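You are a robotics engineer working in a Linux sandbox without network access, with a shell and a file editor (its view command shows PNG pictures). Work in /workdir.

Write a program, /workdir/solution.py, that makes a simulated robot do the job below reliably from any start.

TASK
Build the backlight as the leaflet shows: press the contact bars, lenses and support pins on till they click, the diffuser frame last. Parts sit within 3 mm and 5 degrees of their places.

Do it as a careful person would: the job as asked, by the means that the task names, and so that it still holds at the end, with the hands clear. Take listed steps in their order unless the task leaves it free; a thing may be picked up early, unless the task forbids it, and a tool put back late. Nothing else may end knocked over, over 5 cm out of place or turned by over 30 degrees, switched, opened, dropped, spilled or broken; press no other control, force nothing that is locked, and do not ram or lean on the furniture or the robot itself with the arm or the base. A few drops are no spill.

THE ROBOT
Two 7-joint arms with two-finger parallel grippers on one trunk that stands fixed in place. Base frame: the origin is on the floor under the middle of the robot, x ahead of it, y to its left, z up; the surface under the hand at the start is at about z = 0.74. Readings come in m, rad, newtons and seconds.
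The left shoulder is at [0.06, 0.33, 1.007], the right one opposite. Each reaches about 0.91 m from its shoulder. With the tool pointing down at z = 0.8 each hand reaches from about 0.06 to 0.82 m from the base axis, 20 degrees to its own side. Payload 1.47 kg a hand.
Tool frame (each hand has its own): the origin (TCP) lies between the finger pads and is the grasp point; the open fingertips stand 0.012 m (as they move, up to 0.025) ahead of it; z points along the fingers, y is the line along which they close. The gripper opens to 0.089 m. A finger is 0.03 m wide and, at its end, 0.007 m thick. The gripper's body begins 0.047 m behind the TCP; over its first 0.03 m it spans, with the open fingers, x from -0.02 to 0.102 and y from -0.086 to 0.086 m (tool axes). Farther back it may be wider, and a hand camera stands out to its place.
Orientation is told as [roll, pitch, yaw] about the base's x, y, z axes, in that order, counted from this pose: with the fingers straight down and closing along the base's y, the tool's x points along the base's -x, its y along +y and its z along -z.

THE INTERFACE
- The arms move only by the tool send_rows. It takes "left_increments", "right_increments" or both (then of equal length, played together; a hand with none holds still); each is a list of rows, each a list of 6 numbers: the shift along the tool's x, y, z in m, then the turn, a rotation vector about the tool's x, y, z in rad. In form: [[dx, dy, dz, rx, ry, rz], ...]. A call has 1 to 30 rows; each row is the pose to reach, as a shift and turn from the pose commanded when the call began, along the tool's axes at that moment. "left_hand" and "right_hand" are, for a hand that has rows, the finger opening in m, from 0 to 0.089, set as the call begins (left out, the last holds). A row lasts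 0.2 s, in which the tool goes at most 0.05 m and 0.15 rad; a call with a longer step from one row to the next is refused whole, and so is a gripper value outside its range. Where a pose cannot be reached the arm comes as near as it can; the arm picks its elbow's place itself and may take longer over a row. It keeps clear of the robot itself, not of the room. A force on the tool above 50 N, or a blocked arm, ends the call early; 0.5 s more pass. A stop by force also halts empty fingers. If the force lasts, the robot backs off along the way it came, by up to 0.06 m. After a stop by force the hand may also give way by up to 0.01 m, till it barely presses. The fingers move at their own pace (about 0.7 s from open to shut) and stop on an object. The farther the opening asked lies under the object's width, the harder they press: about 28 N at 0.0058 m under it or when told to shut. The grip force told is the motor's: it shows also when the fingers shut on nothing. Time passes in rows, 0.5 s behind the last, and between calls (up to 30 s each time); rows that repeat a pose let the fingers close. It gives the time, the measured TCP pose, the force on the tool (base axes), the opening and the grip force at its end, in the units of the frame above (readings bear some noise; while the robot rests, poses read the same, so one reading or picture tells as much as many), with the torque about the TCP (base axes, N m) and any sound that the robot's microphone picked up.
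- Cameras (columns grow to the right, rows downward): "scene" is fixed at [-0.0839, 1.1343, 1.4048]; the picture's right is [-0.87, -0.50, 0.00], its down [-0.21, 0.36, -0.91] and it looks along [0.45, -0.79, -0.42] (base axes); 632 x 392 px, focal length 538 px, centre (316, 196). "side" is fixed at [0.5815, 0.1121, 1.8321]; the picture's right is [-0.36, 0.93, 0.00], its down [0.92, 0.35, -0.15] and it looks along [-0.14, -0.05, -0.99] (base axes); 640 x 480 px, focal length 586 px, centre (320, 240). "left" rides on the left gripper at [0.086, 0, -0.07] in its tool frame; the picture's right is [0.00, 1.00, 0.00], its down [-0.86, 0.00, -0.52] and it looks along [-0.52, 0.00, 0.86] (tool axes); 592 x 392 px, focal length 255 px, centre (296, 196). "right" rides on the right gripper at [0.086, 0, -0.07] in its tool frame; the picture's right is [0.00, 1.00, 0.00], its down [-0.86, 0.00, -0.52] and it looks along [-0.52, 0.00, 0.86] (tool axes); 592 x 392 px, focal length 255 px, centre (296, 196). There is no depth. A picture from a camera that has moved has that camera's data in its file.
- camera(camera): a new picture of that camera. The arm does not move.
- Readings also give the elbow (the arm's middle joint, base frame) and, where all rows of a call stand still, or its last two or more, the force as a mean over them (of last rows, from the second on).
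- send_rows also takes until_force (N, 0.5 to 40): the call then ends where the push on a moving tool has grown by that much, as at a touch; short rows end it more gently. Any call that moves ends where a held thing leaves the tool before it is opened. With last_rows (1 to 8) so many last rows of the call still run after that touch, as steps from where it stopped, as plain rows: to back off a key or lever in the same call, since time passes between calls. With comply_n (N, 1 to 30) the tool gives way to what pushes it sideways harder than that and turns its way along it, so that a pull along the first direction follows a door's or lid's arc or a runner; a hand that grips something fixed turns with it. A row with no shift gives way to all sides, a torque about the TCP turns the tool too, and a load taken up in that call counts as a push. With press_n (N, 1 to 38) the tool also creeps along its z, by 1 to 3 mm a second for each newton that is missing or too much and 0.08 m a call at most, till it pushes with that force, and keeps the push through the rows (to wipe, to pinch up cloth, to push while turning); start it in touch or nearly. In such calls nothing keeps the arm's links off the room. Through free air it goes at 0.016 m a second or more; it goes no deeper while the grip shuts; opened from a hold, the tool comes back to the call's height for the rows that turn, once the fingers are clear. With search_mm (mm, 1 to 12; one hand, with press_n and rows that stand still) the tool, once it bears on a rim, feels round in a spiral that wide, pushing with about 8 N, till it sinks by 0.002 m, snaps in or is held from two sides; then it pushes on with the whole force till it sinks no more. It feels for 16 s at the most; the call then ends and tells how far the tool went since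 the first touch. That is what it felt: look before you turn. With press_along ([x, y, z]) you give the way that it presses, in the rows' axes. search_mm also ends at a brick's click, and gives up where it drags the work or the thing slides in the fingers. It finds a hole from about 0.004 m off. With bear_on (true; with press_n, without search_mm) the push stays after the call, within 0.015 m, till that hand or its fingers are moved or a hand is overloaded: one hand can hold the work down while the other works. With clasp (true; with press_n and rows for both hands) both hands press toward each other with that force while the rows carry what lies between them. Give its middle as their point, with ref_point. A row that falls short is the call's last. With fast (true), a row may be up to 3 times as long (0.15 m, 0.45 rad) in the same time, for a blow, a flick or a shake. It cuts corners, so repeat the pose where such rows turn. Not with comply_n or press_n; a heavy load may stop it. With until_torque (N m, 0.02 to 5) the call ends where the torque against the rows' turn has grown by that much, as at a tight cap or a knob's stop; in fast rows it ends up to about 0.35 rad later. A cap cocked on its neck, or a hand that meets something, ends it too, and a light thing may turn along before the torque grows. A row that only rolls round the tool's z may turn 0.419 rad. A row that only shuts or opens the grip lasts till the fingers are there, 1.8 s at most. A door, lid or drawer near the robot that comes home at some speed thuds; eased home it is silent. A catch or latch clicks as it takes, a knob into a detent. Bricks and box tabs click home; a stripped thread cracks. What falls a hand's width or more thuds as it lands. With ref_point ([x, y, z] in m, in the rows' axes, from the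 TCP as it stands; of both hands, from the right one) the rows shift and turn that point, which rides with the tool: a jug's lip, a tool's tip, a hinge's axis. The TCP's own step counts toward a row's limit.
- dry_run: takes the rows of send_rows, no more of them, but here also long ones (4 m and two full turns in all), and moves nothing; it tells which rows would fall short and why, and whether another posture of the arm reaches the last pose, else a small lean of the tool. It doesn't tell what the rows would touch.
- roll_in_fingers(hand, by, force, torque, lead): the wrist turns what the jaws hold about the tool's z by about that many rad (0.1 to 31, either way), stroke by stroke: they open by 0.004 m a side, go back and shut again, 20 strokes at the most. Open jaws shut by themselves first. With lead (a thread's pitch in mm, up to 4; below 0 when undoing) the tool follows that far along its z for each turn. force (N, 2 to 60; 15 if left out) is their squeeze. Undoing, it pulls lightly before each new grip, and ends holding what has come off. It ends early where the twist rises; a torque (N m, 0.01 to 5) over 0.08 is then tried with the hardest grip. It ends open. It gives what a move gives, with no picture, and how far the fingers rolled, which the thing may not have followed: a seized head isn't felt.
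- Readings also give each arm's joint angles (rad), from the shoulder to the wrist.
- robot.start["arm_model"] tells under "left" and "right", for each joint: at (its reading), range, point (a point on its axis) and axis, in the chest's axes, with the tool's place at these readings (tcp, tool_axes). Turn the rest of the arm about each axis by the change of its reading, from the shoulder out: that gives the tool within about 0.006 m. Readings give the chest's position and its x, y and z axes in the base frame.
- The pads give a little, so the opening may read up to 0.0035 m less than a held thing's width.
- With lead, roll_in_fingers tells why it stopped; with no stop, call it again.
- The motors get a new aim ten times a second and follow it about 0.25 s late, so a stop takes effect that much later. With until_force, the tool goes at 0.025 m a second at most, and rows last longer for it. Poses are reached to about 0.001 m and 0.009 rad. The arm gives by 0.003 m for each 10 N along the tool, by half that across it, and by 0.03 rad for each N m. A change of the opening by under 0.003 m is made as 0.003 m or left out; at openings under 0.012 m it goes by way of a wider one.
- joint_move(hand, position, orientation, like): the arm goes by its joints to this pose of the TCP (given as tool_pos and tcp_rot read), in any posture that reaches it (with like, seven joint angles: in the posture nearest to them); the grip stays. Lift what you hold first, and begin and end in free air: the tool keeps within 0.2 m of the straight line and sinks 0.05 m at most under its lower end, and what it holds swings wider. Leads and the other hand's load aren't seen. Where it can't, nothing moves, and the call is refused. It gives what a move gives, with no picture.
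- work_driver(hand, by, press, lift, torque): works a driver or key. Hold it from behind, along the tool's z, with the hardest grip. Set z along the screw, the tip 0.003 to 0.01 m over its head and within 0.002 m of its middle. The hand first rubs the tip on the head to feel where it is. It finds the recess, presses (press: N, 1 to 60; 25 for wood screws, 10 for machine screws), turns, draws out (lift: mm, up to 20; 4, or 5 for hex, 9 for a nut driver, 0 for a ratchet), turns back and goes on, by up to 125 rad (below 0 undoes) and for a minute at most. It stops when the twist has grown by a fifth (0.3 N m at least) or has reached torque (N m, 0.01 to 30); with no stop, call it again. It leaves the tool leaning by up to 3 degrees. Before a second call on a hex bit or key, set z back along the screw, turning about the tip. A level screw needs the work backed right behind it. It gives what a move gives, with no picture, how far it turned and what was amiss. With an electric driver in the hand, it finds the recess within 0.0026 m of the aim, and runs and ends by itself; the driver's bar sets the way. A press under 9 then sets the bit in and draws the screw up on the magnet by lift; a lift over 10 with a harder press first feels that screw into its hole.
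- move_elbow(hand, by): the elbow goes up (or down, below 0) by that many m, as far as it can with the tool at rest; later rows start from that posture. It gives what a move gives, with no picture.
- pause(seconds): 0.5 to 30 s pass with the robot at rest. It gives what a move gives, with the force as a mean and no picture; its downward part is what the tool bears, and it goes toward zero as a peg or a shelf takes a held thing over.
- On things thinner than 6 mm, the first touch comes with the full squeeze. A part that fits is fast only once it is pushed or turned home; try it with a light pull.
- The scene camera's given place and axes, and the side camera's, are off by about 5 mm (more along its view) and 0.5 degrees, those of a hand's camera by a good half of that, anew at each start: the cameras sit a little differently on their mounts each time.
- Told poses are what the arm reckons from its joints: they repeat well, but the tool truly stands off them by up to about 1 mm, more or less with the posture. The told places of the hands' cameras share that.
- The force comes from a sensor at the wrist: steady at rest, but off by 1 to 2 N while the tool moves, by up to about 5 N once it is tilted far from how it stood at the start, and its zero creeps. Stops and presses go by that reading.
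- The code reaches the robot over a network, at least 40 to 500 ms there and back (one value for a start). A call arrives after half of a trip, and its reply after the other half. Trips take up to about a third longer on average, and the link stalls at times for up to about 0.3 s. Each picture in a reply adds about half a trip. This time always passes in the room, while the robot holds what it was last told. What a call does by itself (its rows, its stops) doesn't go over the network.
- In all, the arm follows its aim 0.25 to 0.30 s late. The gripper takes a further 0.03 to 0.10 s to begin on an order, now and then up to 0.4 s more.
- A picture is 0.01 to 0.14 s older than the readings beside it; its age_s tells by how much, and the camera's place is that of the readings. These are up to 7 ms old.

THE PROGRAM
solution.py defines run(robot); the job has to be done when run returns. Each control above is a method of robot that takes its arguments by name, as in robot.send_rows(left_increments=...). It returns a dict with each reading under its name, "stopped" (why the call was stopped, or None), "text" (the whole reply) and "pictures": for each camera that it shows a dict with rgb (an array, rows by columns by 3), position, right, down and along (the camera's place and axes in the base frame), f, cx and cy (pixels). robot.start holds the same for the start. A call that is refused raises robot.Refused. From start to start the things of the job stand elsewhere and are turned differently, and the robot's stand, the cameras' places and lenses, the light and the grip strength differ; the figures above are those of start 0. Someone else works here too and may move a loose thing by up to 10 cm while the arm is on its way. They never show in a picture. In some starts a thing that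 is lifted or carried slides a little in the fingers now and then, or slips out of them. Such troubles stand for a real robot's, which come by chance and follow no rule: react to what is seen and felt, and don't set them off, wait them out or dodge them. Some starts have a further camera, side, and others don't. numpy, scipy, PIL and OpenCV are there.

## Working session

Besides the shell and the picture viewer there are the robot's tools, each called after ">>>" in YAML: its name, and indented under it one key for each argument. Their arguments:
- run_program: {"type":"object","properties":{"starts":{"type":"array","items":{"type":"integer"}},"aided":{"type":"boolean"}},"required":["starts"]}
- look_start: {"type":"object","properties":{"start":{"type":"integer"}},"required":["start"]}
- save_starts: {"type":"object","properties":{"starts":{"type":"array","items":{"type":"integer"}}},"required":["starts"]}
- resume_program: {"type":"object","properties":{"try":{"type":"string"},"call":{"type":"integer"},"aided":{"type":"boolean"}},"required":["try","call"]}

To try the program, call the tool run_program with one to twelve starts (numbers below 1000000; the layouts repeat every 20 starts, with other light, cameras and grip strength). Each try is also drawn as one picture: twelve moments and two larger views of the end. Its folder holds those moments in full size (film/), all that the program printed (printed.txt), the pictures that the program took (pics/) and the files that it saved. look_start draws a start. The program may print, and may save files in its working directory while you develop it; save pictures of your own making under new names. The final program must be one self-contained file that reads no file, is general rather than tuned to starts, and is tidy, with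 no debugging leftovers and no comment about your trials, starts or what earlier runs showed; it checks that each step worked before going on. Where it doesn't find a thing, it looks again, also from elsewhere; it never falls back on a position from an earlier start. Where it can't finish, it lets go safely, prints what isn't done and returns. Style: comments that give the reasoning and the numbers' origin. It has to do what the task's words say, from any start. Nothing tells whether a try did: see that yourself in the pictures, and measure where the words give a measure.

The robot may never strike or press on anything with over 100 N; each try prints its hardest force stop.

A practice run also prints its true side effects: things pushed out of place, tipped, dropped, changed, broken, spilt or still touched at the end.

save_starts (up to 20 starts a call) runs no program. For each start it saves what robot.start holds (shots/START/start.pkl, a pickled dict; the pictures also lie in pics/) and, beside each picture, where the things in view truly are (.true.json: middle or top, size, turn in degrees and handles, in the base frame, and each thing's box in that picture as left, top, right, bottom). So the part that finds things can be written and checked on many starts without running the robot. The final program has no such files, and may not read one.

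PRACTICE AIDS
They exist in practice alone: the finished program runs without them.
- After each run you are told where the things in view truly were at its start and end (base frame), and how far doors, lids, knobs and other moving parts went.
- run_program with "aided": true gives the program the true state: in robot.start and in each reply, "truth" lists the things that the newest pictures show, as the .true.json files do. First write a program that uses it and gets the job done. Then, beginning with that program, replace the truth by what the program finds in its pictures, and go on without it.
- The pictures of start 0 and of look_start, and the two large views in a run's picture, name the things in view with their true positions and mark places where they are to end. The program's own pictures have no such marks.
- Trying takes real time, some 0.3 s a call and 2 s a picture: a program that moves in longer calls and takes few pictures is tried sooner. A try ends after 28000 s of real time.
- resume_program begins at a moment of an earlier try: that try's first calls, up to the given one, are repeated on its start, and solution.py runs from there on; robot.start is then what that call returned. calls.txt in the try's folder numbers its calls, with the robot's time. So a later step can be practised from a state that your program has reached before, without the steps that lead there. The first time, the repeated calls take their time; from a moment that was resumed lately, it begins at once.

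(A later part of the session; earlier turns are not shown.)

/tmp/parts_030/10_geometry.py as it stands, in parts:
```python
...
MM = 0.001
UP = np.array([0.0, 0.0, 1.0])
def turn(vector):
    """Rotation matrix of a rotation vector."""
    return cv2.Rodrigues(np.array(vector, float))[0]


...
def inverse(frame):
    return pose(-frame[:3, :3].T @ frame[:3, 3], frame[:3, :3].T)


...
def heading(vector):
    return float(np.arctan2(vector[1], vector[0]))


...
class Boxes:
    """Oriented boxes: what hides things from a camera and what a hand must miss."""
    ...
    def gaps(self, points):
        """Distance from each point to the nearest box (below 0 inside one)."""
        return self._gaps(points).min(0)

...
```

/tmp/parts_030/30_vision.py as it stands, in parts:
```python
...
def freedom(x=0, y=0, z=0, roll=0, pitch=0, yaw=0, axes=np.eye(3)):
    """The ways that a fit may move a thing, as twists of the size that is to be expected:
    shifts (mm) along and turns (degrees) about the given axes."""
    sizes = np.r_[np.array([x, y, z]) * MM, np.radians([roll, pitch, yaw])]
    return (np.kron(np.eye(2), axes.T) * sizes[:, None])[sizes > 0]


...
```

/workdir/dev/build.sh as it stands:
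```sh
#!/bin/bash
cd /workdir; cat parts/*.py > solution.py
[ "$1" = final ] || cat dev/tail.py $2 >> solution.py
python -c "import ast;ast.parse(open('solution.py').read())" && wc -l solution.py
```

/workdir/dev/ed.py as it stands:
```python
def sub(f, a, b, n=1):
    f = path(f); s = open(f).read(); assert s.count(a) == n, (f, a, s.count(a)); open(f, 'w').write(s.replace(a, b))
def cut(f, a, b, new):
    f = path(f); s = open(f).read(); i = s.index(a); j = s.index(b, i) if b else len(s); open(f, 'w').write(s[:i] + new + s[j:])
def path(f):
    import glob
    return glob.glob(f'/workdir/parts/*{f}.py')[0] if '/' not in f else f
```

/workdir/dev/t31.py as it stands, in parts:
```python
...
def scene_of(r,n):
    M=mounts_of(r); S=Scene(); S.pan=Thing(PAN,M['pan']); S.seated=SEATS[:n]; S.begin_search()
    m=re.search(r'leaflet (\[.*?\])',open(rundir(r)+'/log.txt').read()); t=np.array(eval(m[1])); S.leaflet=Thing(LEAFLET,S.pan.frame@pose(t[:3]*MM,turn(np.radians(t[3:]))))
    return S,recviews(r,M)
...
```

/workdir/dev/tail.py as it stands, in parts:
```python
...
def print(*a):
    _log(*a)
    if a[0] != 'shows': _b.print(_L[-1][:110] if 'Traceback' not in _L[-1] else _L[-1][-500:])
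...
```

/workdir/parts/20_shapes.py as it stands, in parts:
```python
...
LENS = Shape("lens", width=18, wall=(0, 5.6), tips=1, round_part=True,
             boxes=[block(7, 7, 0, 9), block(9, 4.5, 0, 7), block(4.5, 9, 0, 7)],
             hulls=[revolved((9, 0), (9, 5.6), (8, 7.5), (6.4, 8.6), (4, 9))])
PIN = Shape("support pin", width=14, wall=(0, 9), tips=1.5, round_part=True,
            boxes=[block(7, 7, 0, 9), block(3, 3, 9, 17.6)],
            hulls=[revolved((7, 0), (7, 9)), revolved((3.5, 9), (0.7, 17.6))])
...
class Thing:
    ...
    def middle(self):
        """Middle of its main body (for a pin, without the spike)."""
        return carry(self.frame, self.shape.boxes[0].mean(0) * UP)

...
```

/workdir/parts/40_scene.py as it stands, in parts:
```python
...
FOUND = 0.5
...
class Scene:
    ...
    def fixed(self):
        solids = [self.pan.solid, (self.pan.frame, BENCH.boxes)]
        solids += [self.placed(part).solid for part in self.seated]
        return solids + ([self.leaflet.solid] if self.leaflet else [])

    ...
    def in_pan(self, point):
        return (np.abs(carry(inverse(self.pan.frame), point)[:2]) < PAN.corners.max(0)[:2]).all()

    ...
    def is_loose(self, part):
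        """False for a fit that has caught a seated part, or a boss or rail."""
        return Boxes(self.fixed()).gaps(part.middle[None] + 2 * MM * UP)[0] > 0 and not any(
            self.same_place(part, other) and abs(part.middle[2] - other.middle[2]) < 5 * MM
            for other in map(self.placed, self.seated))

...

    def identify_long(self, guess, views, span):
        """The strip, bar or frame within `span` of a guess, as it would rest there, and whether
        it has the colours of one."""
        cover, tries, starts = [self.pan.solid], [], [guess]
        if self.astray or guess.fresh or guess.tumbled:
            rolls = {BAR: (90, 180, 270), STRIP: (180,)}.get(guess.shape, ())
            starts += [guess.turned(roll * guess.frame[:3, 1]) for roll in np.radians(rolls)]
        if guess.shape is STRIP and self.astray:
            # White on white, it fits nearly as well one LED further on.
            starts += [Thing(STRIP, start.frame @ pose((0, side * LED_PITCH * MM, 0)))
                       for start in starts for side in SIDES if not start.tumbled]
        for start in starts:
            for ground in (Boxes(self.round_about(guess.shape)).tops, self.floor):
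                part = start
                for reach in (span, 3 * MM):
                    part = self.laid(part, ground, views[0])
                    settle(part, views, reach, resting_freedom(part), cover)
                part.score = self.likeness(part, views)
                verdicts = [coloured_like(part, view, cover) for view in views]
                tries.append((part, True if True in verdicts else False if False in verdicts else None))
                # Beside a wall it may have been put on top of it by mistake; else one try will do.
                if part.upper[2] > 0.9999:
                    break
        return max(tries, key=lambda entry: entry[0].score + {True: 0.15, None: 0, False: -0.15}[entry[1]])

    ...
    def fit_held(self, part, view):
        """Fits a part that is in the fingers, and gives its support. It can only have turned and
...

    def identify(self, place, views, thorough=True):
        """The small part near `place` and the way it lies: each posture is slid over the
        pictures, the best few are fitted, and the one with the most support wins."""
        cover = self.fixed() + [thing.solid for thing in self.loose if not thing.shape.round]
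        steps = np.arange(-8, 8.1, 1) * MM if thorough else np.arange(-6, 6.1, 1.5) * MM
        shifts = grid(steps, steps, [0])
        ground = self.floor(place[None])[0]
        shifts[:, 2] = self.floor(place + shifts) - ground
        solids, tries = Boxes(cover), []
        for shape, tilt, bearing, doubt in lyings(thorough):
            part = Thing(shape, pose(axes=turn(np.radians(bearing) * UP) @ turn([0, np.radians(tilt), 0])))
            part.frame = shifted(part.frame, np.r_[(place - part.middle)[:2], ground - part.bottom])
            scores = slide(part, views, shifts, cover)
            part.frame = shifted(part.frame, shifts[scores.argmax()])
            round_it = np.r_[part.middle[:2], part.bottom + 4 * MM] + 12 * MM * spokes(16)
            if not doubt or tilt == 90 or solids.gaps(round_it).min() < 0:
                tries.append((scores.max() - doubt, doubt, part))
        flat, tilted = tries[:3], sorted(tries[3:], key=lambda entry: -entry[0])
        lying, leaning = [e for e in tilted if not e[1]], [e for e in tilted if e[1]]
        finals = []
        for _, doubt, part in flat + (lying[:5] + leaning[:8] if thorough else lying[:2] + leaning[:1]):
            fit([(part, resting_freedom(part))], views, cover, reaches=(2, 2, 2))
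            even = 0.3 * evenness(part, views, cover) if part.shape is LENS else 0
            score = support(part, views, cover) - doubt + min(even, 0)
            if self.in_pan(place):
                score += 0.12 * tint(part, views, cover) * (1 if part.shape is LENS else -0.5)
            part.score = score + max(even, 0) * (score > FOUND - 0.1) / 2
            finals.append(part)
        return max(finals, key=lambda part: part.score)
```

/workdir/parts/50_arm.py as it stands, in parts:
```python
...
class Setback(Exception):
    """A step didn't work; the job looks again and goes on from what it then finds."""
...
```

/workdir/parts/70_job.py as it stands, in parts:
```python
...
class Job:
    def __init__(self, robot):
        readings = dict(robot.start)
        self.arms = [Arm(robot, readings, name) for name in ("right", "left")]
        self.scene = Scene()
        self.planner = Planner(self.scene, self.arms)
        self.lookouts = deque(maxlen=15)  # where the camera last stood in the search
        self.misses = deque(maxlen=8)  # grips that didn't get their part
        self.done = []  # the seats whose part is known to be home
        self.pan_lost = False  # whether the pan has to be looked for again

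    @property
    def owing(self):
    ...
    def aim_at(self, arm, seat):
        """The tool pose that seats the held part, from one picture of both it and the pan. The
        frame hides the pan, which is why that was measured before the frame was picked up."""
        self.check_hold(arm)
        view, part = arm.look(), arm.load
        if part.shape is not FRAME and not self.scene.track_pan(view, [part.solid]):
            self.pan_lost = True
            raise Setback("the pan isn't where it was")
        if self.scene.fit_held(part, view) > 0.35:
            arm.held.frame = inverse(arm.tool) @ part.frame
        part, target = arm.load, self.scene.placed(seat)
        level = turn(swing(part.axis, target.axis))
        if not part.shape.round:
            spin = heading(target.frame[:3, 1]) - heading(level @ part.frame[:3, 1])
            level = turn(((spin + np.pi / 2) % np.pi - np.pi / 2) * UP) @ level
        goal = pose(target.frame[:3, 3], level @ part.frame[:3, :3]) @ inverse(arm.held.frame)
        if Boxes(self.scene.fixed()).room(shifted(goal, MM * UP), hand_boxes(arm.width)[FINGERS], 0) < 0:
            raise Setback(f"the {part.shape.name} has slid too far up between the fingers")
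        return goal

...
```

```bash
cd /workdir; cat > /tmp/e.py <<'EOF'
exec(open('/workdir/dev/ed.py').read())
sub('scene', '''        return Boxes(self.fixed()).gaps(part.middle[None] + 2 * MM * UP)[0] > 0 and not any(
''', '''        # In the pan a part may lean on things, so its fit may cut into their boxes a little.
        lift, room = (0, 1.5 * MM) if part.shape.round and not self.in_pan(part.middle) else (2 * MM, 0)
        return Boxes(self.fixed()).gaps(part.middle[None] + lift * UP)[0] > room and not any(
''')
sub('job', '''        if self.scene.fit_held(part, view) > 0.35:
            arm.held.frame = inverse(arm.tool) @ part.frame
''', '''        score = self.scene.fit_held(part, view)
        # A part that hardly shows may have ridden up between the fingers, so it is taken anew. If it
        # then shows no better, the light is poor and the grip itself has to tell where it is.
        self.retaking = score < FOUND / 2 and not self.retaking
        if self.retaking:
            raise Setback(f"the {part.shape.name} doesn't show between the fingertips")
        if score > 0.35:
            arm.held.frame = inverse(arm.tool) @ part.frame
''')
sub('job', '''        self.pan_lost = False  # whether the pan has to be looked for again
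''', '''        self.pan_lost = False  # whether the pan has to be looked for again
        self.retaking = False  # whether the part was put back because it didn't show in the fingers
''')
EOF
python /tmp/e.py; grep -n "^FOUND" -B2 parts/*; dev/build.sh dev; python dev/t49.py 2>&1 | tail -3; sed -n 1,30p dev/t49.py
```

```text
parts/40_scene.py-8-SEARCH_XS, SEARCH_YS = (-235, 250), (-500, 520)
parts/40_scene.py-9-# Least support for a fit to count. True things get 0.6 to 0.95, chance fits stay under 0.45.
parts/40_scene.py:10:FOUND = 0.5
2639 solution.py
0 0 0 0
# regression: identify on all recorded close looks at small parts
exec(open('/workdir/dev/t31.py').read().split("if __name__")[0])
n=bad=fp=nn=0
for r in sorted(sum((glob.glob(f'/workdir/runs/{a}*') for a in sys.argv[1:]),[])):
    S,V=scene_of(r,0); k=0; seated=[]
    for line in open(r+'/log.txt'):
        m=re.search(r'SEATED \w+ (\[.*?\])',line)
        if m:
            p=np.array(eval(m[1]))*MM; seated.append(min(SEATS,key=lambda s:np.linalg.norm(S.placed(s).middle-p)))
        m=re.search(r'pan (\[.*?\])$',line.strip())
        if m and 'held' in line:
            t=np.array(eval(m[1])); S.pan.frame=pose(t[:3]*MM,turn(np.radians(t[3:])))
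        m=re.match(r'\[\d+ p(\d+) .*confirm (lens|pin) (\[.*?\]).*-> (\w+)',line)
        if not m: continue
        S.seated=list(seated); p=int(m[1]); place=np.array(eval(m[3]))*MM; vs=[V[p-2],V[p-1]]
        part=S.identify(place,vs); ok=part.score>FOUND and S.is_loose(part)
        ts=[t for t in vs[1].truth+vs[0].truth if t['name'].endswith(('lens','pin')) and np.linalg.norm((np.array(t['centre'])-place)[:2])<.012]
        if not ts:
            nn+=1
            if ok: fp+=1; print(r[-12:],p,'FALSE',desc(part),'was',m[4])
            continue
        t=ts[0]; n+=1
        if not ok or t['name'].split()[-1]!=part.shape.name.split()[-1] or abs(np.degrees(part.tilt)-t['tilt'])>15:
            bad+=1; print(r[-12:],p,'BAD',desc(part),ok,'true',t['name'],t['tilt'],t['centre'],'was',m[4],flush=True)
print(n,bad,nn,fp)
```

```bash
cd /workdir; cat > /tmp/e.py <<'EOF'
exec(open('/workdir/dev/ed.py').read())
sub('job', '''        # A part that hardly shows may have ridden up between the fingers, so it is taken anew. If it
        # then shows no better, the light is poor and the grip itself has to tell where it is.
        self.retaking = score < FOUND / 2 and not self.retaking
''', '''        # A small part that hardly shows may have ridden up between the fingers, so it is taken anew.
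        # If it then shows no better, the light is poor and the grip itself has to tell where it is.
        self.retaking = part.shape.round and score < FOUND / 2 and not self.retaking
''')
EOF
python /tmp/e.py; dev/build.sh dev; timeout 560 python dev/t49.py 031 030 2>&1 | tail -30 | cut -c1-200
```

```text
2639 solution.py
031_start201 40 BAD pin [ 539.1 -250.5  756.7] tilt140 up139.8 s0.66 ax[-0.4  0.5 -0.8] True true led lens 0 [0.539, -0.251, 0.754] was pin
031_start201 56 BAD pin [ 538.9 -250.7  756.7] tilt136 up136.0 s0.62 ax[-0.5  0.5 -0.7] True true led lens 0 [0.539, -0.251, 0.754] was pin
031_start212 59 BAD lens [ 429.8 -108.3  758.2] tilt61 up60.8 s0.55 ax[ 0.2 -0.9  0.5] True true led lens 90 [0.43, -0.106, 0.759] was lens
229 3 34 0
```

```bash
cd /workdir; grep -n "53[89]\.[0-9], -25\|Setback\|plan None" runs/031_start201/log.txt | cut -c1-230; python dev/show.py 2 1.2 031_start201:39 031_start201:40 2>&1 | tail -2; cat dev/show.py; sed -n 100,160p parts/40_scene.py
```

```text
55:[182 p34 338s] Setback: the lens is no longer where it was.
66:[221 p40 401s] confirm lens [539.7, -251.9, 755.1] t0 h0.0 -> pin [539.1, -250.5, 756.7] t140 h133.9 s0.66  TRUE lens err[-1.8, 2.5, -0.6] t0 y-91.0
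77:[265 p42 460s]   plan None
79:[272 p42 477s] Setback: no grip fits the lens where it lies.
102:[355 p56 622s] confirm lens [540.5, -250.9, 754.5] t0 h0.0 -> pin [538.9, -250.7, 756.8] t136 h134.3 s0.63  TRUE lens err[-2.2, 2.4, -0.3] t0 y-91.0
126:[455 p73 826s] Setback: the fingers closed to 0.0 mm on the lens.
132:[487 p81 889s] confirm lens [538.8, -251.5, 755.0] t0 h0.0 -> lens [539.1, -250.7, 755.0] t0 h0.0 s0.64  TRUE lens err[0.1, 0.3, 1.0] t0 y-91.0
133:[491 p81 900s]   plan right seat [0, 0] open27 grip [539.0, -251.0, 777.0] yaw-165 lean0 release [439.0, -44.0, 789.0] yaw-120 lean0
134:[492 p82 900s]   refit True lens [539.1, -250.8, 755.1] t0 h0.0  TRUE lens err[0.1, 0.2, 1.1] t0 y-91.0
135:[497 p82 907s]     send_rows  touch [539.0, -251.1, 775.5] [0.1, 0.2, 0.4]
exec(open('/workdir/dev/lab.py').read())
# show.py cols scale run:pic ...
ims=[]; C={}
for a in sys.argv[3:]:
    r,k=a.split(':')
    if r not in C: C[r]=recviews(r,mounts_of(r))
    v=C[r][int(k)-1]; ims.append(overlay(v,[],sc=float(sys.argv[2])))
save(ims,int(sys.argv[1]))
        # A highlight bleaches the copper.
        return bool(stripe[0] > 1.3 * body[0] and (yellowness(stripe) > yellowness(body) + 0.2 or stripe[0] > 240))
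    body = colour(part.spine(0.028) + part.shape.corners[:, 2].max() / 2 * part.upper)
    return None if greenness(body) < 0.08 and yellowness(body) < 0.35 else False


def evenness(lens, views, cover):
    """From 1 to -1, whether a lens's underside looks flat where it should show; 0 if it doesn't
    show. A flat face varies by 1 to 2 % about a smooth slope, a dome by 5 % and more."""
    disc = np.vstack([radius * MM * spokes(24) for radius in (1.5, 3, 4.5, 5.5, 6.5, 7.5)])
    points, verdicts = carry(lens.frame, disc), []
    for view in views:
        shows = view.sees(points, cover)
        if unit(view.eye - lens.middle) @ lens.axis < -0.4 and shows.mean() > 0.5:
            grey = view.colours(points[shows]).mean(1) + 5
            slope = np.column_stack([disc[shows, :2], np.ones(len(grey))])
            rough = np.std(grey - slope @ np.linalg.lstsq(slope, grey, rcond=None)[0]) / np.median(grey)
            verdicts.append(np.clip(np.log2(0.035 / (rough + 1e-4)), -1, 1))
    return float(np.mean(verdicts)) if verdicts else 0


def tint(part, views, cover):
    """From 1 to -1, whether a small part in the pan has a lens's pale blue: that is 0.04 greener
    than the pan's grey and white, which differ by 0.015 among themselves."""
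    verdicts = []
    for view in views:
        top, around = (points[view.sees(points, cover)] for points in (
            part.middle + (np.vstack([1.5 * spokes(8), 4.5 * spokes(12)]) + 2 * UP) * MM,
            part.middle + (15 * spokes(24) + 6 * UP) * MM))
        if len(top) > 5 and len(around) > 5:
            contrast = np.median(greenness(view.colours(top))) - np.median(greenness(view.colours(around)))
            verdicts.append(np.clip(contrast / 0.017 - 1, -1, 1))
    return float(np.mean(verdicts)) if verdicts else 0


def lyings(thorough):
    """The ways that a small part can lie: shape, tilt (degrees), heading of its axis and how
    much less likely that is. A pin also rests on its rim and spike, at 126 degrees; the other
    odd tilts need something to lean on."""
    ways = [(LENS, 0, 0, 0), (LENS, 180, 0, 0), (PIN, 0, 0, 0)]
    ways += [(PIN, tilt, k, 0) for tilt in (90, 126) for k in range(0, 360, 15 if thorough else 45)]
    if thorough:
        ways += [(LENS, tilt, k, 0.06) for tilt in (28, 56, 90, 122, 150) for k in range(0, 360, 20)]
        ways += [(PIN, 50, k, 0.08) for k in range(0, 360, 30)]
    else:
        ways += [(LENS, 70, k, 0.06) for k in range(0, 360, 60)]
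    return ways


def resting_freedom(part):
    """How a fit may move a part that lies on the bench."""
    if not part.shape.round:
        return freedom(4, 4, 0.7, yaw=4) if part.upper[2] > 0.9999 else freedom(4, 4, 2, 3, 3, 4)
    if abs(part.frame[2, 2]) > 0.999:
        return freedom(3, 3, 0.7)
    axes = turn(heading(part.frame[:3, 2]) * UP)
    if part.shape is PIN and abs(part.frame[2, 2]) < 0.01:
        return freedom(3, 3, 0.7, yaw=10)
    return freedom(3, 3, 2, pitch=12, yaw=10, axes=axes)
```

View /workdir/pics/m.png

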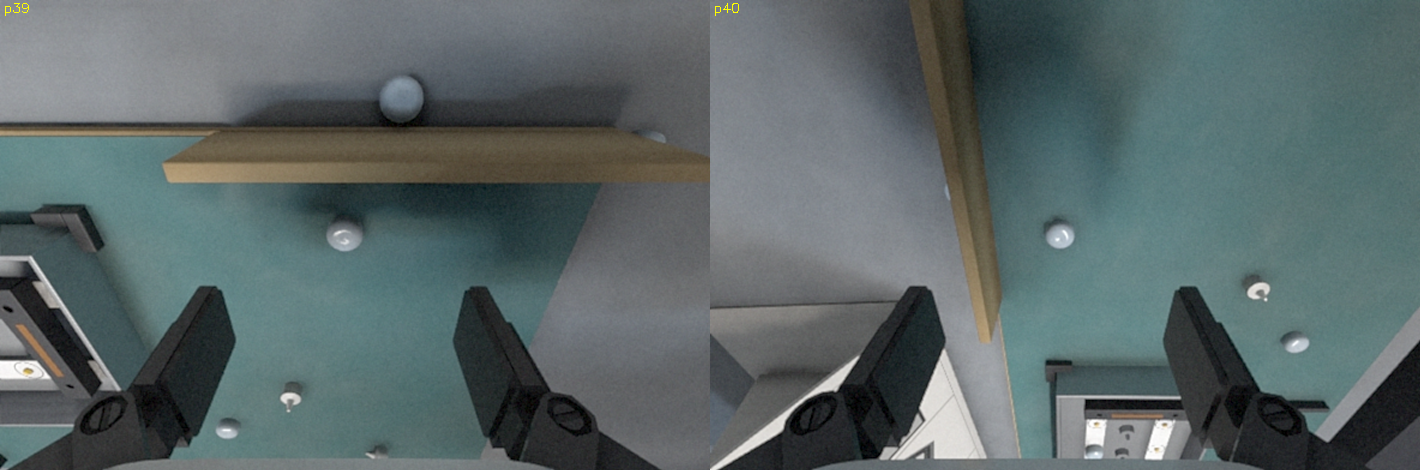

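```bash
cd /workdir; sed -n 60,137p runs/031_start201/log.txt | grep -v "send_rows\|lower from\|held s\|refit\|picked" | cut -c1-200
```

```text
[213 p38 390s] SEATED lens [505.3, 4.8, 766.5] t0 h0.0  TRUE lens err[0.3, -1.2, -20.5] t0 y-75.0
[221 p40 401s] confirm lens [539.7, -251.9, 755.1] t0 h0.0 -> pin [539.1, -250.5, 756.7] t140 h133.9 s0.66  TRUE lens err[-1.8, 2.5, -0.6] t0 y-91.0
[229 p42 417s] confirm lens [578.5, -389.2, 745.3] t0 h0.0 -> lens [578.4, -388.8, 745.6] t0 h0.0 s0.73  TRUE lens err[0.4, 0.2, 1.6] t0 y-131.0
[233 p42 428s]     dry_run  right hand would fall short: row 21, 22, 23, 24, 25, 26, 27, 28, 29, 30 (row 21: joint 7 at its end (1 is at the shoulder); short  0 None
[237 p42 431s]     dry_run  right hand would fall short: row 25, 26, 27, 28, 29, 30 (row 25: joint 7 at its end (1 is at the shoulder); short by 0.004 m and 1 0 None
[241 p42 435s]     dry_run  right hand would fall short: row 20, 21, 22, 23, 24, 25, 26, 27, 28, 29, 30 (row 20: joint 7 at its end (1 is at the shoulder); sh 0 None
[245 p42 440s]     dry_run  right hand would fall short: row 20, 21, 22, 23, 24, 25, 26, 27, 28, 29, 30 (row 20: joint 7 at its end (1 is at the shoulder); sh 0 None
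[249 p42 444s]     dry_run  right hand would fall short: row 24, 25, 26, 27, 28, 29, 30 (row 24: joint 7 at its end (1 is at the shoulder); short by 0.006 m a 0 None
[253 p42 448s]     dry_run  right hand would fall short: row 20, 21, 22, 23, 24, 25, 26, 27, 28, 29, 30 (row 20: joint 7 at its end (1 is at the shoulder); sh 0 None
[257 p42 452s]     dry_run  right hand would fall short: row 20, 21, 22, 23, 24, 25, 26, 27, 28, 29, 30 (row 20: joint 7 at its end (1 is at the shoulder); sh 0 None
[261 p42 456s]     dry_run  right hand would fall short: row 23, 24, 25, 26, 27, 28, 29, 30 (row 23: joint 7 at its end (1 is at the shoulder); short by 0.005 0 None
[265 p42 460s]     dry_run  right hand would fall short: row 19, 20, 21, 22, 23, 24, 25, 26, 27, 28, 29, 30 (row 19: joint 2, 7 at its end (1 is at the should 0 None
[265 p42 460s]   plan None
[272 p42 477s] Setback: no grip fits the lens where it lies.
[280 p44 488s] confirm lens [565.4, -401.9, 745.6] t0 h0.0 -> None  TRUE lens err[-12.6, -12.9, 1.6] t0 y-131.0
[288 p46 502s] confirm lens [352.4, -152.3, 754.5] t0 h0.0 -> lens [352.3, -151.7, 755.0] t0 h0.0 s0.65  TRUE lens err[0.3, 0.3, 1.0] t0 y115.0
[292 p46 513s]   plan right seat [0, 0] open27 grip [352.0, -152.0, 777.0] yaw-75 lean0 release [505.0, -43.0, 788.0] yaw-75 lean0
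[311 p48 544s] SEATED lens [505.0, -43.5, 766.4] t0 h-0.0  TRUE lens err[-0.0, -0.5, -19.6] t0 y115.0
[319 p50 557s] confirm lens [578.7, -388.3, 744.7] t0 h0.0 -> lens [578.3, -388.6, 745.0] t0 h0.0 s0.66  TRUE lens err[0.3, 0.4, 1.0] t0 y-131.0
[323 p50 568s]   plan right seat [-11, 0] open27 grip [575.0, -399.0, 767.0] yaw75 lean0 release [445.0, 43.0, 788.0] yaw-240 lean0
[339 p52 596s] SEATED lens [439.2, 52.5, 766.5] t0 h0.1  TRUE lens err[1.2, -0.5, -19.5] t0 y-86.0
[347 p54 606s] confirm pin [403.6, -210.4, 754.5] t0 h0.0 -> pin [403.5, -209.6, 755.0] t0 h0.0 s0.78  TRUE pin err[0.5, 0.4, 0.2] t0 y-90.0
[355 p56 622s] confirm lens [540.5, -250.9, 754.5] t0 h0.0 -> pin [538.9, -250.7, 756.8] t136 h134.3 s0.63  TRUE lens err[-2.2, 2.4, -0.3] t0 y-91.0
[365 p58 644s] confirm pin [370.3, 239.0, 757.4] t90 h-173.0 -> None  TRUE lens err[-71.9, 186.5, -8.6] t0 y-86.0
[373 p60 661s] confirm lens [411.1, 417.0, 754.6] t180 h180.0 -> None  TRUE lens err[-26.9, 365.0, -11.4] t0 y-86.0
[383 p62 684s] confirm pin [315.6, -277.4, 759.6] t118 h90.9 -> pin [313.6, -278.2, 757.6] t90 h68.6 s0.77  TRUE pin err[0.2, -0.2, 0.6] t90 y-22.0
[389 p63 697s] look_over True pin[403,-210] pin[539,-251] pin[314,-278]
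[392 p64 702s] look_over True 
[395 p65 708s] look_over True frame[504,341]
[398 p66 714s] look_over True 
[398 p66 714s] look_over False 
[407 p68 733s] confirm lens [600.4, -275.6, 745.3] t0 h0.0 -> lens [600.2, -275.7, 745.1] t0 h0.0 s0.59  TRUE lens err[0.2, 0.3, 1.1] t0 y52.0
[411 p68 745s]   plan right seat [-11, 0] open27 grip [611.0, -276.0, 767.0] yaw-180 lean0 release [449.0, 10.0, 788.0] yaw-150 lean0
[429 p70 774s] SEATED lens [439.3, 4.4, 766.8] t0 h-0.0  TRUE lens err[0.3, 0.4, -19.2] t0 y83.0
[429 p70 774s] look_over False 
[437 p72 787s] confirm pin [401.0, -107.9, 756.6] t131 h-83.6 -> lens [399.2, -110.8, 759.6] t92 h0.6 s0.60  TRUE pin err[-3.8, 99.2, 0.6] t0 y-90.0
[443 p72 806s]     dry_run  left hand would fall short: row 19, 20, 21, 22, 23, 24, 25, 26 (row 19: joint 7 at its end (1 is at the shoulder); short by 0.001  0 None
[449 p72 817s]   plan right relay [1.0, 1.7, -12.0] open27 grip [387.0, -111.0, 786.0] yaw-179 lean-12 release [347.0, -8.0, 786.0] yaw-90 lean-12
[455 p73 826s] Setback: the fingers closed to 0.0 mm on the lens.
[463 p75 840s] confirm lens [399.2, -110.8, 759.6] t92 h0.6 -> None  TRUE pin err[-3.8, 99.2, 0.6] t0 y-90.0
[463 p75 840s] look_over False 
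[471 p77 855s] confirm pin [366.6, 71.1, 757.2] t90 h106.4 -> None  TRUE lens err[-72.6, 23.2, -8.8] t0 y-86.0
[471 p77 855s] look_over False 
[479 p79 872s] confirm lens [548.1, -119.5, 759.4] t80 h-2.7 -> None  TRUE lens err[43.1, -75.5, -6.6] t0 y115.0
[487 p81 889s] confirm lens [538.8, -251.5, 755.0] t0 h0.0 -> lens [539.1, -250.7, 755.0] t0 h0.0 s0.64  TRUE lens err[0.1, 0.3, 1.0] t0 y-91.0
[491 p81 900s]   plan right seat [0, 0] open27 grip [539.0, -251.0, 777.0] yaw-165 lean0 release [439.0, -44.0, 789.0] yaw-120 lean0
```

```bash
cd /workdir; cat dev/t31.py | sed -n 1,25p; grep -l "TRUE pin.* t12[0-9] " runs/*/log.txt; grep -h "confirm.*TRUE pin.* t1[0-9][0-9] " runs/*/log.txt | cut -c1-200
```

```text
exec(open('/workdir/dev/lab.py').read())
def desc(T): return f"{T.shape.name.split()[-1]} {(T.middle*1000).round(1)} tilt{np.degrees(T.tilt):.0f} up{np.degrees(angle_between(T.upper,UP)):.1f} s{T.score:.2f} ax{T.axis.round(1)}"
def scene_of(r,n):
    M=mounts_of(r); S=Scene(); S.pan=Thing(PAN,M['pan']); S.seated=SEATS[:n]; S.begin_search()
    m=re.search(r'leaflet (\[.*?\])',open(rundir(r)+'/log.txt').read()); t=np.array(eval(m[1])); S.leaflet=Thing(LEAFLET,S.pan.frame@pose(t[:3]*MM,turn(np.radians(t[3:]))))
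    return S,recviews(r,M)
if __name__=='__main__':
  for r,n,ks,sh in (('020_start115',3,(25,26,34,36,40,47),BAR),('020_start119',12,(78,79,80),FRAME)):
    for k in ks:
        S,V=scene_of(r,n); S.astray=True; t0=time.time(); v=V[k-1]; S.find_long(v,FRAME); sh is BAR and S.find_long(v,BAR)
        print(r,k,f'{time.time()-t0:.1f}s','LOOSE',[desc(t) for t in S.loose if t.shape is sh],'HUNCH',[desc(t) for t in S.leads(sh)[:2]])
    t=(S.candidates(sh) or S.leads(sh))[0]; t0=time.time(); p=S.confirm(t,[V[ks[-2]-1],V[ks[-1]-1]]); print(time.time()-t0); print('confirm',p and desc(p))
  S,V=scene_of('020_start112',12)
  for k in (105,109):
    v=V[k-1]; P=Thing(FRAME,v.tool@pose(np.array([-.3,-70.2,37.2])*MM,turn(np.radians([127.3,-127.3,0])))); s=S.fit_held(P,v); print(k,s,desc(P),[t for t in v.truth if 'frame' in t['name']][0]['centre'])
runs/028_start167/log.txt
runs/029_start163/log.txt
[1064 p190 2048s] confirm pin [569.2, 51.4, 760.9] t90 h86.3 -> None  TRUE pin err[1.5, 5.7, 0.9] t126 y64.0
[1177 p221 2329s] confirm pin [554.7, 126.8, 757.5] t90 h-2.2 -> None  TRUE pin err[-9.0, 76.6, -2.5] t126 y64.0
[1188 p224 2353s] confirm lens [551.8, 91.7, 760.3] t74 h179.6 -> None  TRUE pin err[-16.2, 41.7, 0.3] t126 y64.0
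[1196 p226 2378s] confirm lens [549.0, 119.6, 759.4] t94 h0.0 -> None  TRUE pin err[-19.0, 69.6, -0.6] t126 y64.0
[1312 p258 2636s] confirm pin [559.3, 54.6, 760.5] t90 h135.8 -> None  TRUE pin err[-11.8, 7.5, 0.5] t126 y64.0
[1353 p269 2735s] confirm pin [567.2, 45.5, 758.1] t0 h0.0 -> None  TRUE pin err[-0.8, -4.5, 2.3] t126 y64.0
[1391 p279 2822s] confirm pin [571.3, 87.2, 760.6] t90 h89.3 -> None  TRUE pin err[3.4, 41.5, 0.6] t126 y64.0
[1440 p292 2926s] confirm lens [568.9, 49.0, 758.0] t180 h180.0 -> None  TRUE pin err[0.9, -1.0, -2.0] t126 y64.0
[1601 p337 3305s] confirm pin [551.5, 117.1, 757.4] t90 h-78.4 -> pin [548.8, 118.3, 757.1] t90 h-0.4 s0.68  TRUE pin err[-15.0, 68.3, -2.9] t126 y64.0
[1615 p341 3340s] confirm pin [548.8, 118.3, 757.1] t90 h-0.4 -> None  TRUE pin err[-15.0, 68.3, -2.9] t126 y64.0
[1684 p360 3498s] confirm pin [556.8, 48.3, 760.4] t90 h-179.2 -> None  TRUE pin err[-15.5, -1.7, 0.4] t126 y64.0
[1700 p364 3545s] confirm pin [563.5, 104.4, 760.5] t90 h135.4 -> None  TRUE pin err[-7.6, 57.4, 0.5] t126 y64.0
[1767 p381 3701s] confirm pin [558.9, 39.0, 760.4] t90 h-136.2 -> None  TRUE pin err[-12.2, -13.9, 0.4] t126 y64.0
[1783 p385 3748s] confirm pin [567.4, 48.2, 762.6] t123 h87.4 -> None  TRUE pin err[-0.4, 1.8, 0.3] t126 y64.0
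[1830 p398 3860s] confirm lens [550.2, 58.2, 760.2] t53 h23.5 -> None  TRUE pin err[-17.8, 8.2, 0.2] t126 y64.0
[1869 p409 3958s] confirm lens [549.0, 117.5, 759.5] t90 h1.2 -> pin [549.1, 118.4, 757.4] t90 h-0.9 s0.56  TRUE pin err[-14.6, 68.3, -2.6] t126 y64.0
[1877 p411 3981s] confirm pin [549.1, 118.4, 757.4] t90 h-0.9 -> None  TRUE pin err[-14.6, 68.3, -2.6] t126 y64.0
[2016 p446 4308s] confirm pin [561.7, 50.0, 760.5] t90 h47.0 -> None  TRUE pin err[-3.4, 3.1, 0.5] t126 y64.0
[2073 p461 4451s] confirm lens [550.4, 113.0, 757.2] t42 h-179.1 -> lens [548.8, 120.2, 760.0] t93 h0.3 s0.59  TRUE pin err[-19.2, 70.2, -0.0] t126 y64.0
[2253 p509 4855s] confirm pin [580.6, 45.5, 760.8] t90 h-134.2 -> None  TRUE pin err[9.6, -7.6, 0.8] t126 y64.0
[2261 p511 4877s] confirm pin [552.4, 128.3, 757.5] t90 h-78.1 -> None  TRUE pin err[-14.7, 74.1, -2.5] t126 y64.0
[2269 p513 4895s] confirm pin [569.4, 46.2, 760.6] t90 h106.5 -> None  TRUE pin err[0.2, 0.2, 0.6] t126 y64.0
[2327 p529 5025s] confirm pin [558.1, 46.6, 760.4] t90 h0.8 -> None  TRUE pin err[-5.7, -3.3, 0.4] t126 y64.0
[204 p38 386s] confirm pin [439.5, -8.8, 769.9] t90 h47.5 -> None  TRUE pin err[-20.6, 145.3, 9.9] t126 y-115.0
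[212 p40 407s] confirm pin [443.0, -48.7, 767.4] t0 h0.0 -> None  TRUE pin err[-20.0, 102.3, 11.6] t126 y-115.0
[220 p42 428s] confirm pin [443.4, -96.5, 767.4] t0 h0.0 -> None  TRUE pin err[-19.6, 54.5, 11.7] t126 y-115.0
[228 p44 450s] confirm pin [443.5, -144.2, 767.3] t0 h0.0 -> None  TRUE pin err[-19.5, 6.8, 11.5] t126 y-115.0
[236 p46 474s] confirm pin [507.4, -92.4, 767.2] t0 h0.0 -> None  TRUE pin err[44.4, 58.6, 11.5] t126 y-115.0
[244 p48 496s] confirm pin [507.5, -140.5, 767.1] t0 h0.0 -> None  TRUE pin err[44.5, 10.5, 11.3] t126 y-115.0
[252 p50 520s] confirm pin [512.0, -50.1, 767.9] t0 h0.0 -> None  TRUE pin err[49.0, 100.9, 12.2] t126 y-115.0
[260 p52 541s] confirm pin [446.4, -162.4, 769.6] t90 h-90.3 -> None  TRUE pin err[-16.6, -15.6, 9.6] t126 y-115.0
[268 p54 564s] confirm pin [446.5, -13.0, 769.9] t90 h92.1 -> None  TRUE pin err[-16.7, 142.2, 9.9] t126 y-115.0
[276 p56 590s] confirm lens [532.5, -214.7, 762.7] t94 h99.0 -> pin [537.5, -217.4, 757.6] t90 h92.8 s0.51  TRUE pin err[74.3, -62.2, -2.4] t126 y-115.0
[284 p58 615s] confirm pin [537.5, -217.4, 757.6] t90 h92.8 -> None  TRUE pin err[74.3, -62.2, -2.4] t126 y-115.0
[384 p80 807s] confirm pin [466.0, -144.1, 758.4] t0 h0.0 -> None  TRUE pin err[4.0, 7.9, 2.7] t126 y-115.0
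[440 p94 911s] confirm pin [456.9, -133.6, 760.9] t90 h-89.2 -> None  TRUE pin err[-5.1, 14.2, 0.9] t126 y-115.0
```

```bash
cd /workdir; cat > dev/t52.py <<'EOF'
exec(open('/workdir/dev/t31.py').read().split("if __name__")[0])
import inspect as I
src=open('/workdir/parts/40_scene.py').read(); i=src.index('    def identify(self'); body='\n'.join(l[4:] for l in src[i:].split('\n')).replace('return max(finals, key=lambda part: part.score)','return sorted(finals,key=lambda p:-p.score)').replace('def identify','def ident')
exec(body)
def rf2(part):
    if part.shape is PIN and abs(np.degrees(part.tilt)-126)<1: return freedom(3,3,0.7,pitch=2,yaw=10,axes=turn(heading(part.frame[:3, 2]) * UP))
    return rf(part)
rf=resting_freedom
for r,n,p,pl in (('031_start201',5,40,[539.7,-251.9,755.1]),('031_start201',7,56,[540.5,-250.9,754.5]),('028_start167',10,190,[569.2,51.4,760.9]),('028_start167',10,385,[567.4,48.2,762.6]),('028_start167',10,513,[569.4,46.2,760.6]),('029_start163',2,94,[456.9,-133.6,760.9]),('029_start163',2,80,[466,-144,758.4])):
    S,V=scene_of(r,n)
    for resting_freedom in (rf,rf2):
        print(r,p,[f"{t.shape.name[-4:]} t{np.degrees(t.tilt):.0f} {t.score:.2f}" for t in ident(S,np.array(pl)*MM,[V[p-2],V[p-1]])[:5]])
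EOF
python dev/t52.py; grep -n "def freedom" -A12 parts/*
```

```text
031_start201 40 [' pin t140 0.66', ' pin t140 0.65', 'lens t0 0.63', ' pin t138 0.58', ' pin t133 0.47']
031_start201 40 ['lens t0 0.63', ' pin t127 0.50', ' pin t127 0.49', ' pin t127 0.48', ' pin t128 0.47']
031_start201 56 [' pin t136 0.63', ' pin t137 0.61', ' pin t137 0.59', 'lens t0 0.58', ' pin t138 0.49']
031_start201 56 ['lens t0 0.58', ' pin t127 0.55', ' pin t128 0.55', ' pin t127 0.54', ' pin t127 0.51']
028_start167 190 [' pin t126 0.61', ' pin t125 0.57', ' pin t55 0.43', ' pin t130 0.39', ' pin t90 0.36']
028_start167 190 [' pin t126 0.60', ' pin t126 0.54', ' pin t55 0.43', ' pin t127 0.37', ' pin t90 0.36']
028_start167 385 [' pin t124 0.62', ' pin t125 0.61', ' pin t130 0.56', ' pin t55 0.52', ' pin t90 0.44']
028_start167 385 [' pin t126 0.62', ' pin t125 0.61', ' pin t127 0.56', ' pin t55 0.52', ' pin t90 0.44']
028_start167 513 [' pin t124 0.67', ' pin t124 0.67', ' pin t125 0.62', ' pin t55 0.54', ' pin t123 0.52']
028_start167 513 [' pin t125 0.67', ' pin t125 0.65', ' pin t55 0.54', ' pin t126 0.54', ' pin t126 0.52']
029_start163 94 [' pin t131 0.31', ' pin t126 0.29', ' pin t130 0.26', ' pin t90 0.23', ' pin t120 0.23']
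029_start163 94 [' pin t127 0.30', ' pin t127 0.26', ' pin t127 0.26', ' pin t90 0.23', ' pin t0 0.23']
029_start163 80 [' pin t125 0.68', ' pin t123 0.63', ' pin t124 0.62', ' pin t134 0.45', ' pin t129 0.45']
029_start163 80 [' pin t125 0.55', ' pin t125 0.54', ' pin t125 0.52', ' pin t126 0.44', ' pin t0 0.41']
parts/30_vision.py:154:def freedom(x=0, y=0, z=0, roll=0, pitch=0, yaw=0, axes=np.eye(3)):
parts/30_vision.py-155-    """The ways that a fit may move a thing, as twists of the size that is to be expected:
parts/30_vision.py-156-    shifts (mm) along and turns (degrees) about the given axes."""
parts/30_vision.py-157-    sizes = np.r_[np.array([x, y, z]) * MM, np.radians([roll, pitch, yaw])]
parts/30_vision.py-158-    return (np.kron(np.eye(2), axes.T) * sizes[:, None])[sizes > 0]
parts/30_vision.py-159-
parts/30_vision.py-160-
parts/30_vision.py-161-def fit(loose, views, cover=(), shaded=False, mount_freedom=np.zeros((0, 6)), reaches=(4, 3, 2, 2)):
parts/30_vision.py-162-    """Moves things (pairs of a thing and its freedom) till their edges lie on the pictures'.
parts/30_vision.py-163-    With mount_freedom the camera's mount, shared by the views, is fitted too; the outline of
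parts/30_vision.py-164-    the open fingers, whose place is known, then counts as well."""
parts/30_vision.py-165-    ways = [way for _, way in loose] + [mount_freedom]
parts/30_vision.py-166-    ends = np.cumsum([0] + [len(way) for way in ways])
```

```bash
cd /workdir; grep -n "resting_freedom\|126" parts/*; cat > /tmp/e.py <<'EOF'
exec(open('/workdir/dev/ed.py').read())
sub('scene', '''    much less likely that is. A pin also rests on its rim and spike, at 126 degrees; the other
    odd tilts need something to lean on."""
    ways = [(LENS, 0, 0, 0), (LENS, 180, 0, 0), (PIN, 0, 0, 0)]
    ways += [(PIN, tilt, k, 0) for tilt in (90, 126) for k in range(0, 360, 15 if thorough else 45)]
''', '''    much less likely that is. A pin also rests on its rim and spike, at 126 degrees, where its base
    looks much like a lens; the other odd tilts need something to lean on."""
    ways = [(LENS, 0, 0, 0), (LENS, 180, 0, 0), (PIN, 0, 0, 0)]
    for tilt, doubt in ((90, 0), (126, 0.04)):
        ways += [(PIN, tilt, k, doubt) for k in range(0, 360, 15 if thorough else 45)]
''')
sub('scene', '''    if part.shape is PIN and abs(part.frame[2, 2]) < 0.01:
        return freedom(3, 3, 0.7, yaw=10)
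''', '''    if part.shape is PIN and part.tilt > np.radians(89):
        return freedom(3, 3, 0.7, pitch=2 * (part.tilt > np.radians(91)), yaw=10, axes=axes)
''')
sub('scene', "if not doubt or tilt == 90 or solids", "if not doubt or tilt in (90, 126) or solids")
EOF
python /tmp/e.py; dev/build.sh dev; python dev/t52.py | awk 'NR%2==1'; (timeout 500 python dev/t49.py 031 > /tmp/a.txt 2>&1 &  timeout 500 python dev/t49.py 030 024 029 > /tmp/b.txt 2>&1; wait); cut -c1-200 /tmp/a.txt /tmp/b.txt
```

```text
parts/40_scene.py:137:    much less likely that is. A pin also rests on its rim and spike, at 126 degrees; the other
parts/40_scene.py:140:    ways += [(PIN, tilt, k, 0) for tilt in (90, 126) for k in range(0, 360, 15 if thorough else 45)]
parts/40_scene.py:149:def resting_freedom(part):
parts/40_scene.py:315:        return settle(Thing(thing.shape, thing.frame), [view], 0.004, resting_freedom(thing), cover) < FOUND - 0.15
parts/40_scene.py:440:                    settle(part, views, reach, resting_freedom(part), cover)
parts/40_scene.py:570:            fit([(part, resting_freedom(part))], views, cover, reaches=(2, 2, 2))
2640 solution.py
031_start201 40 ['lens t0 0.63', ' pin t127 0.46', ' pin t127 0.45', ' pin t126 0.45', ' pin t127 0.44']
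031_start201 56 ['lens t0 0.58', ' pin t127 0.51', ' pin t128 0.51', ' pin t127 0.50', ' pin t127 0.47']
028_start167 190 [' pin t126 0.56', ' pin t126 0.50', ' pin t55 0.43', ' pin t90 0.37', ' pin t90 0.36']
028_start167 385 [' pin t126 0.58', ' pin t125 0.57', ' pin t127 0.52', ' pin t55 0.52', ' pin t90 0.44']
028_start167 513 [' pin t125 0.63', ' pin t125 0.61', ' pin t55 0.54', ' pin t126 0.48', ' pin t0 0.33']
029_start163 94 [' pin t90 0.27', ' pin t90 0.26', ' pin t90 0.25', ' pin t90 0.23', ' pin t90 0.23']
029_start163 80 [' pin t125 0.51', ' pin t125 0.50', ' pin t125 0.48', ' pin t0 0.41', ' pin t126 0.40']
031_start212 59 BAD lens [ 429.8 -108.3  758.2] tilt61 up60.8 s0.55 ax[ 0.2 -0.9  0.5] True true led lens 90 [0.43, -0.106, 0.759] was lens
144 1 29 0
188 0 27 0
```

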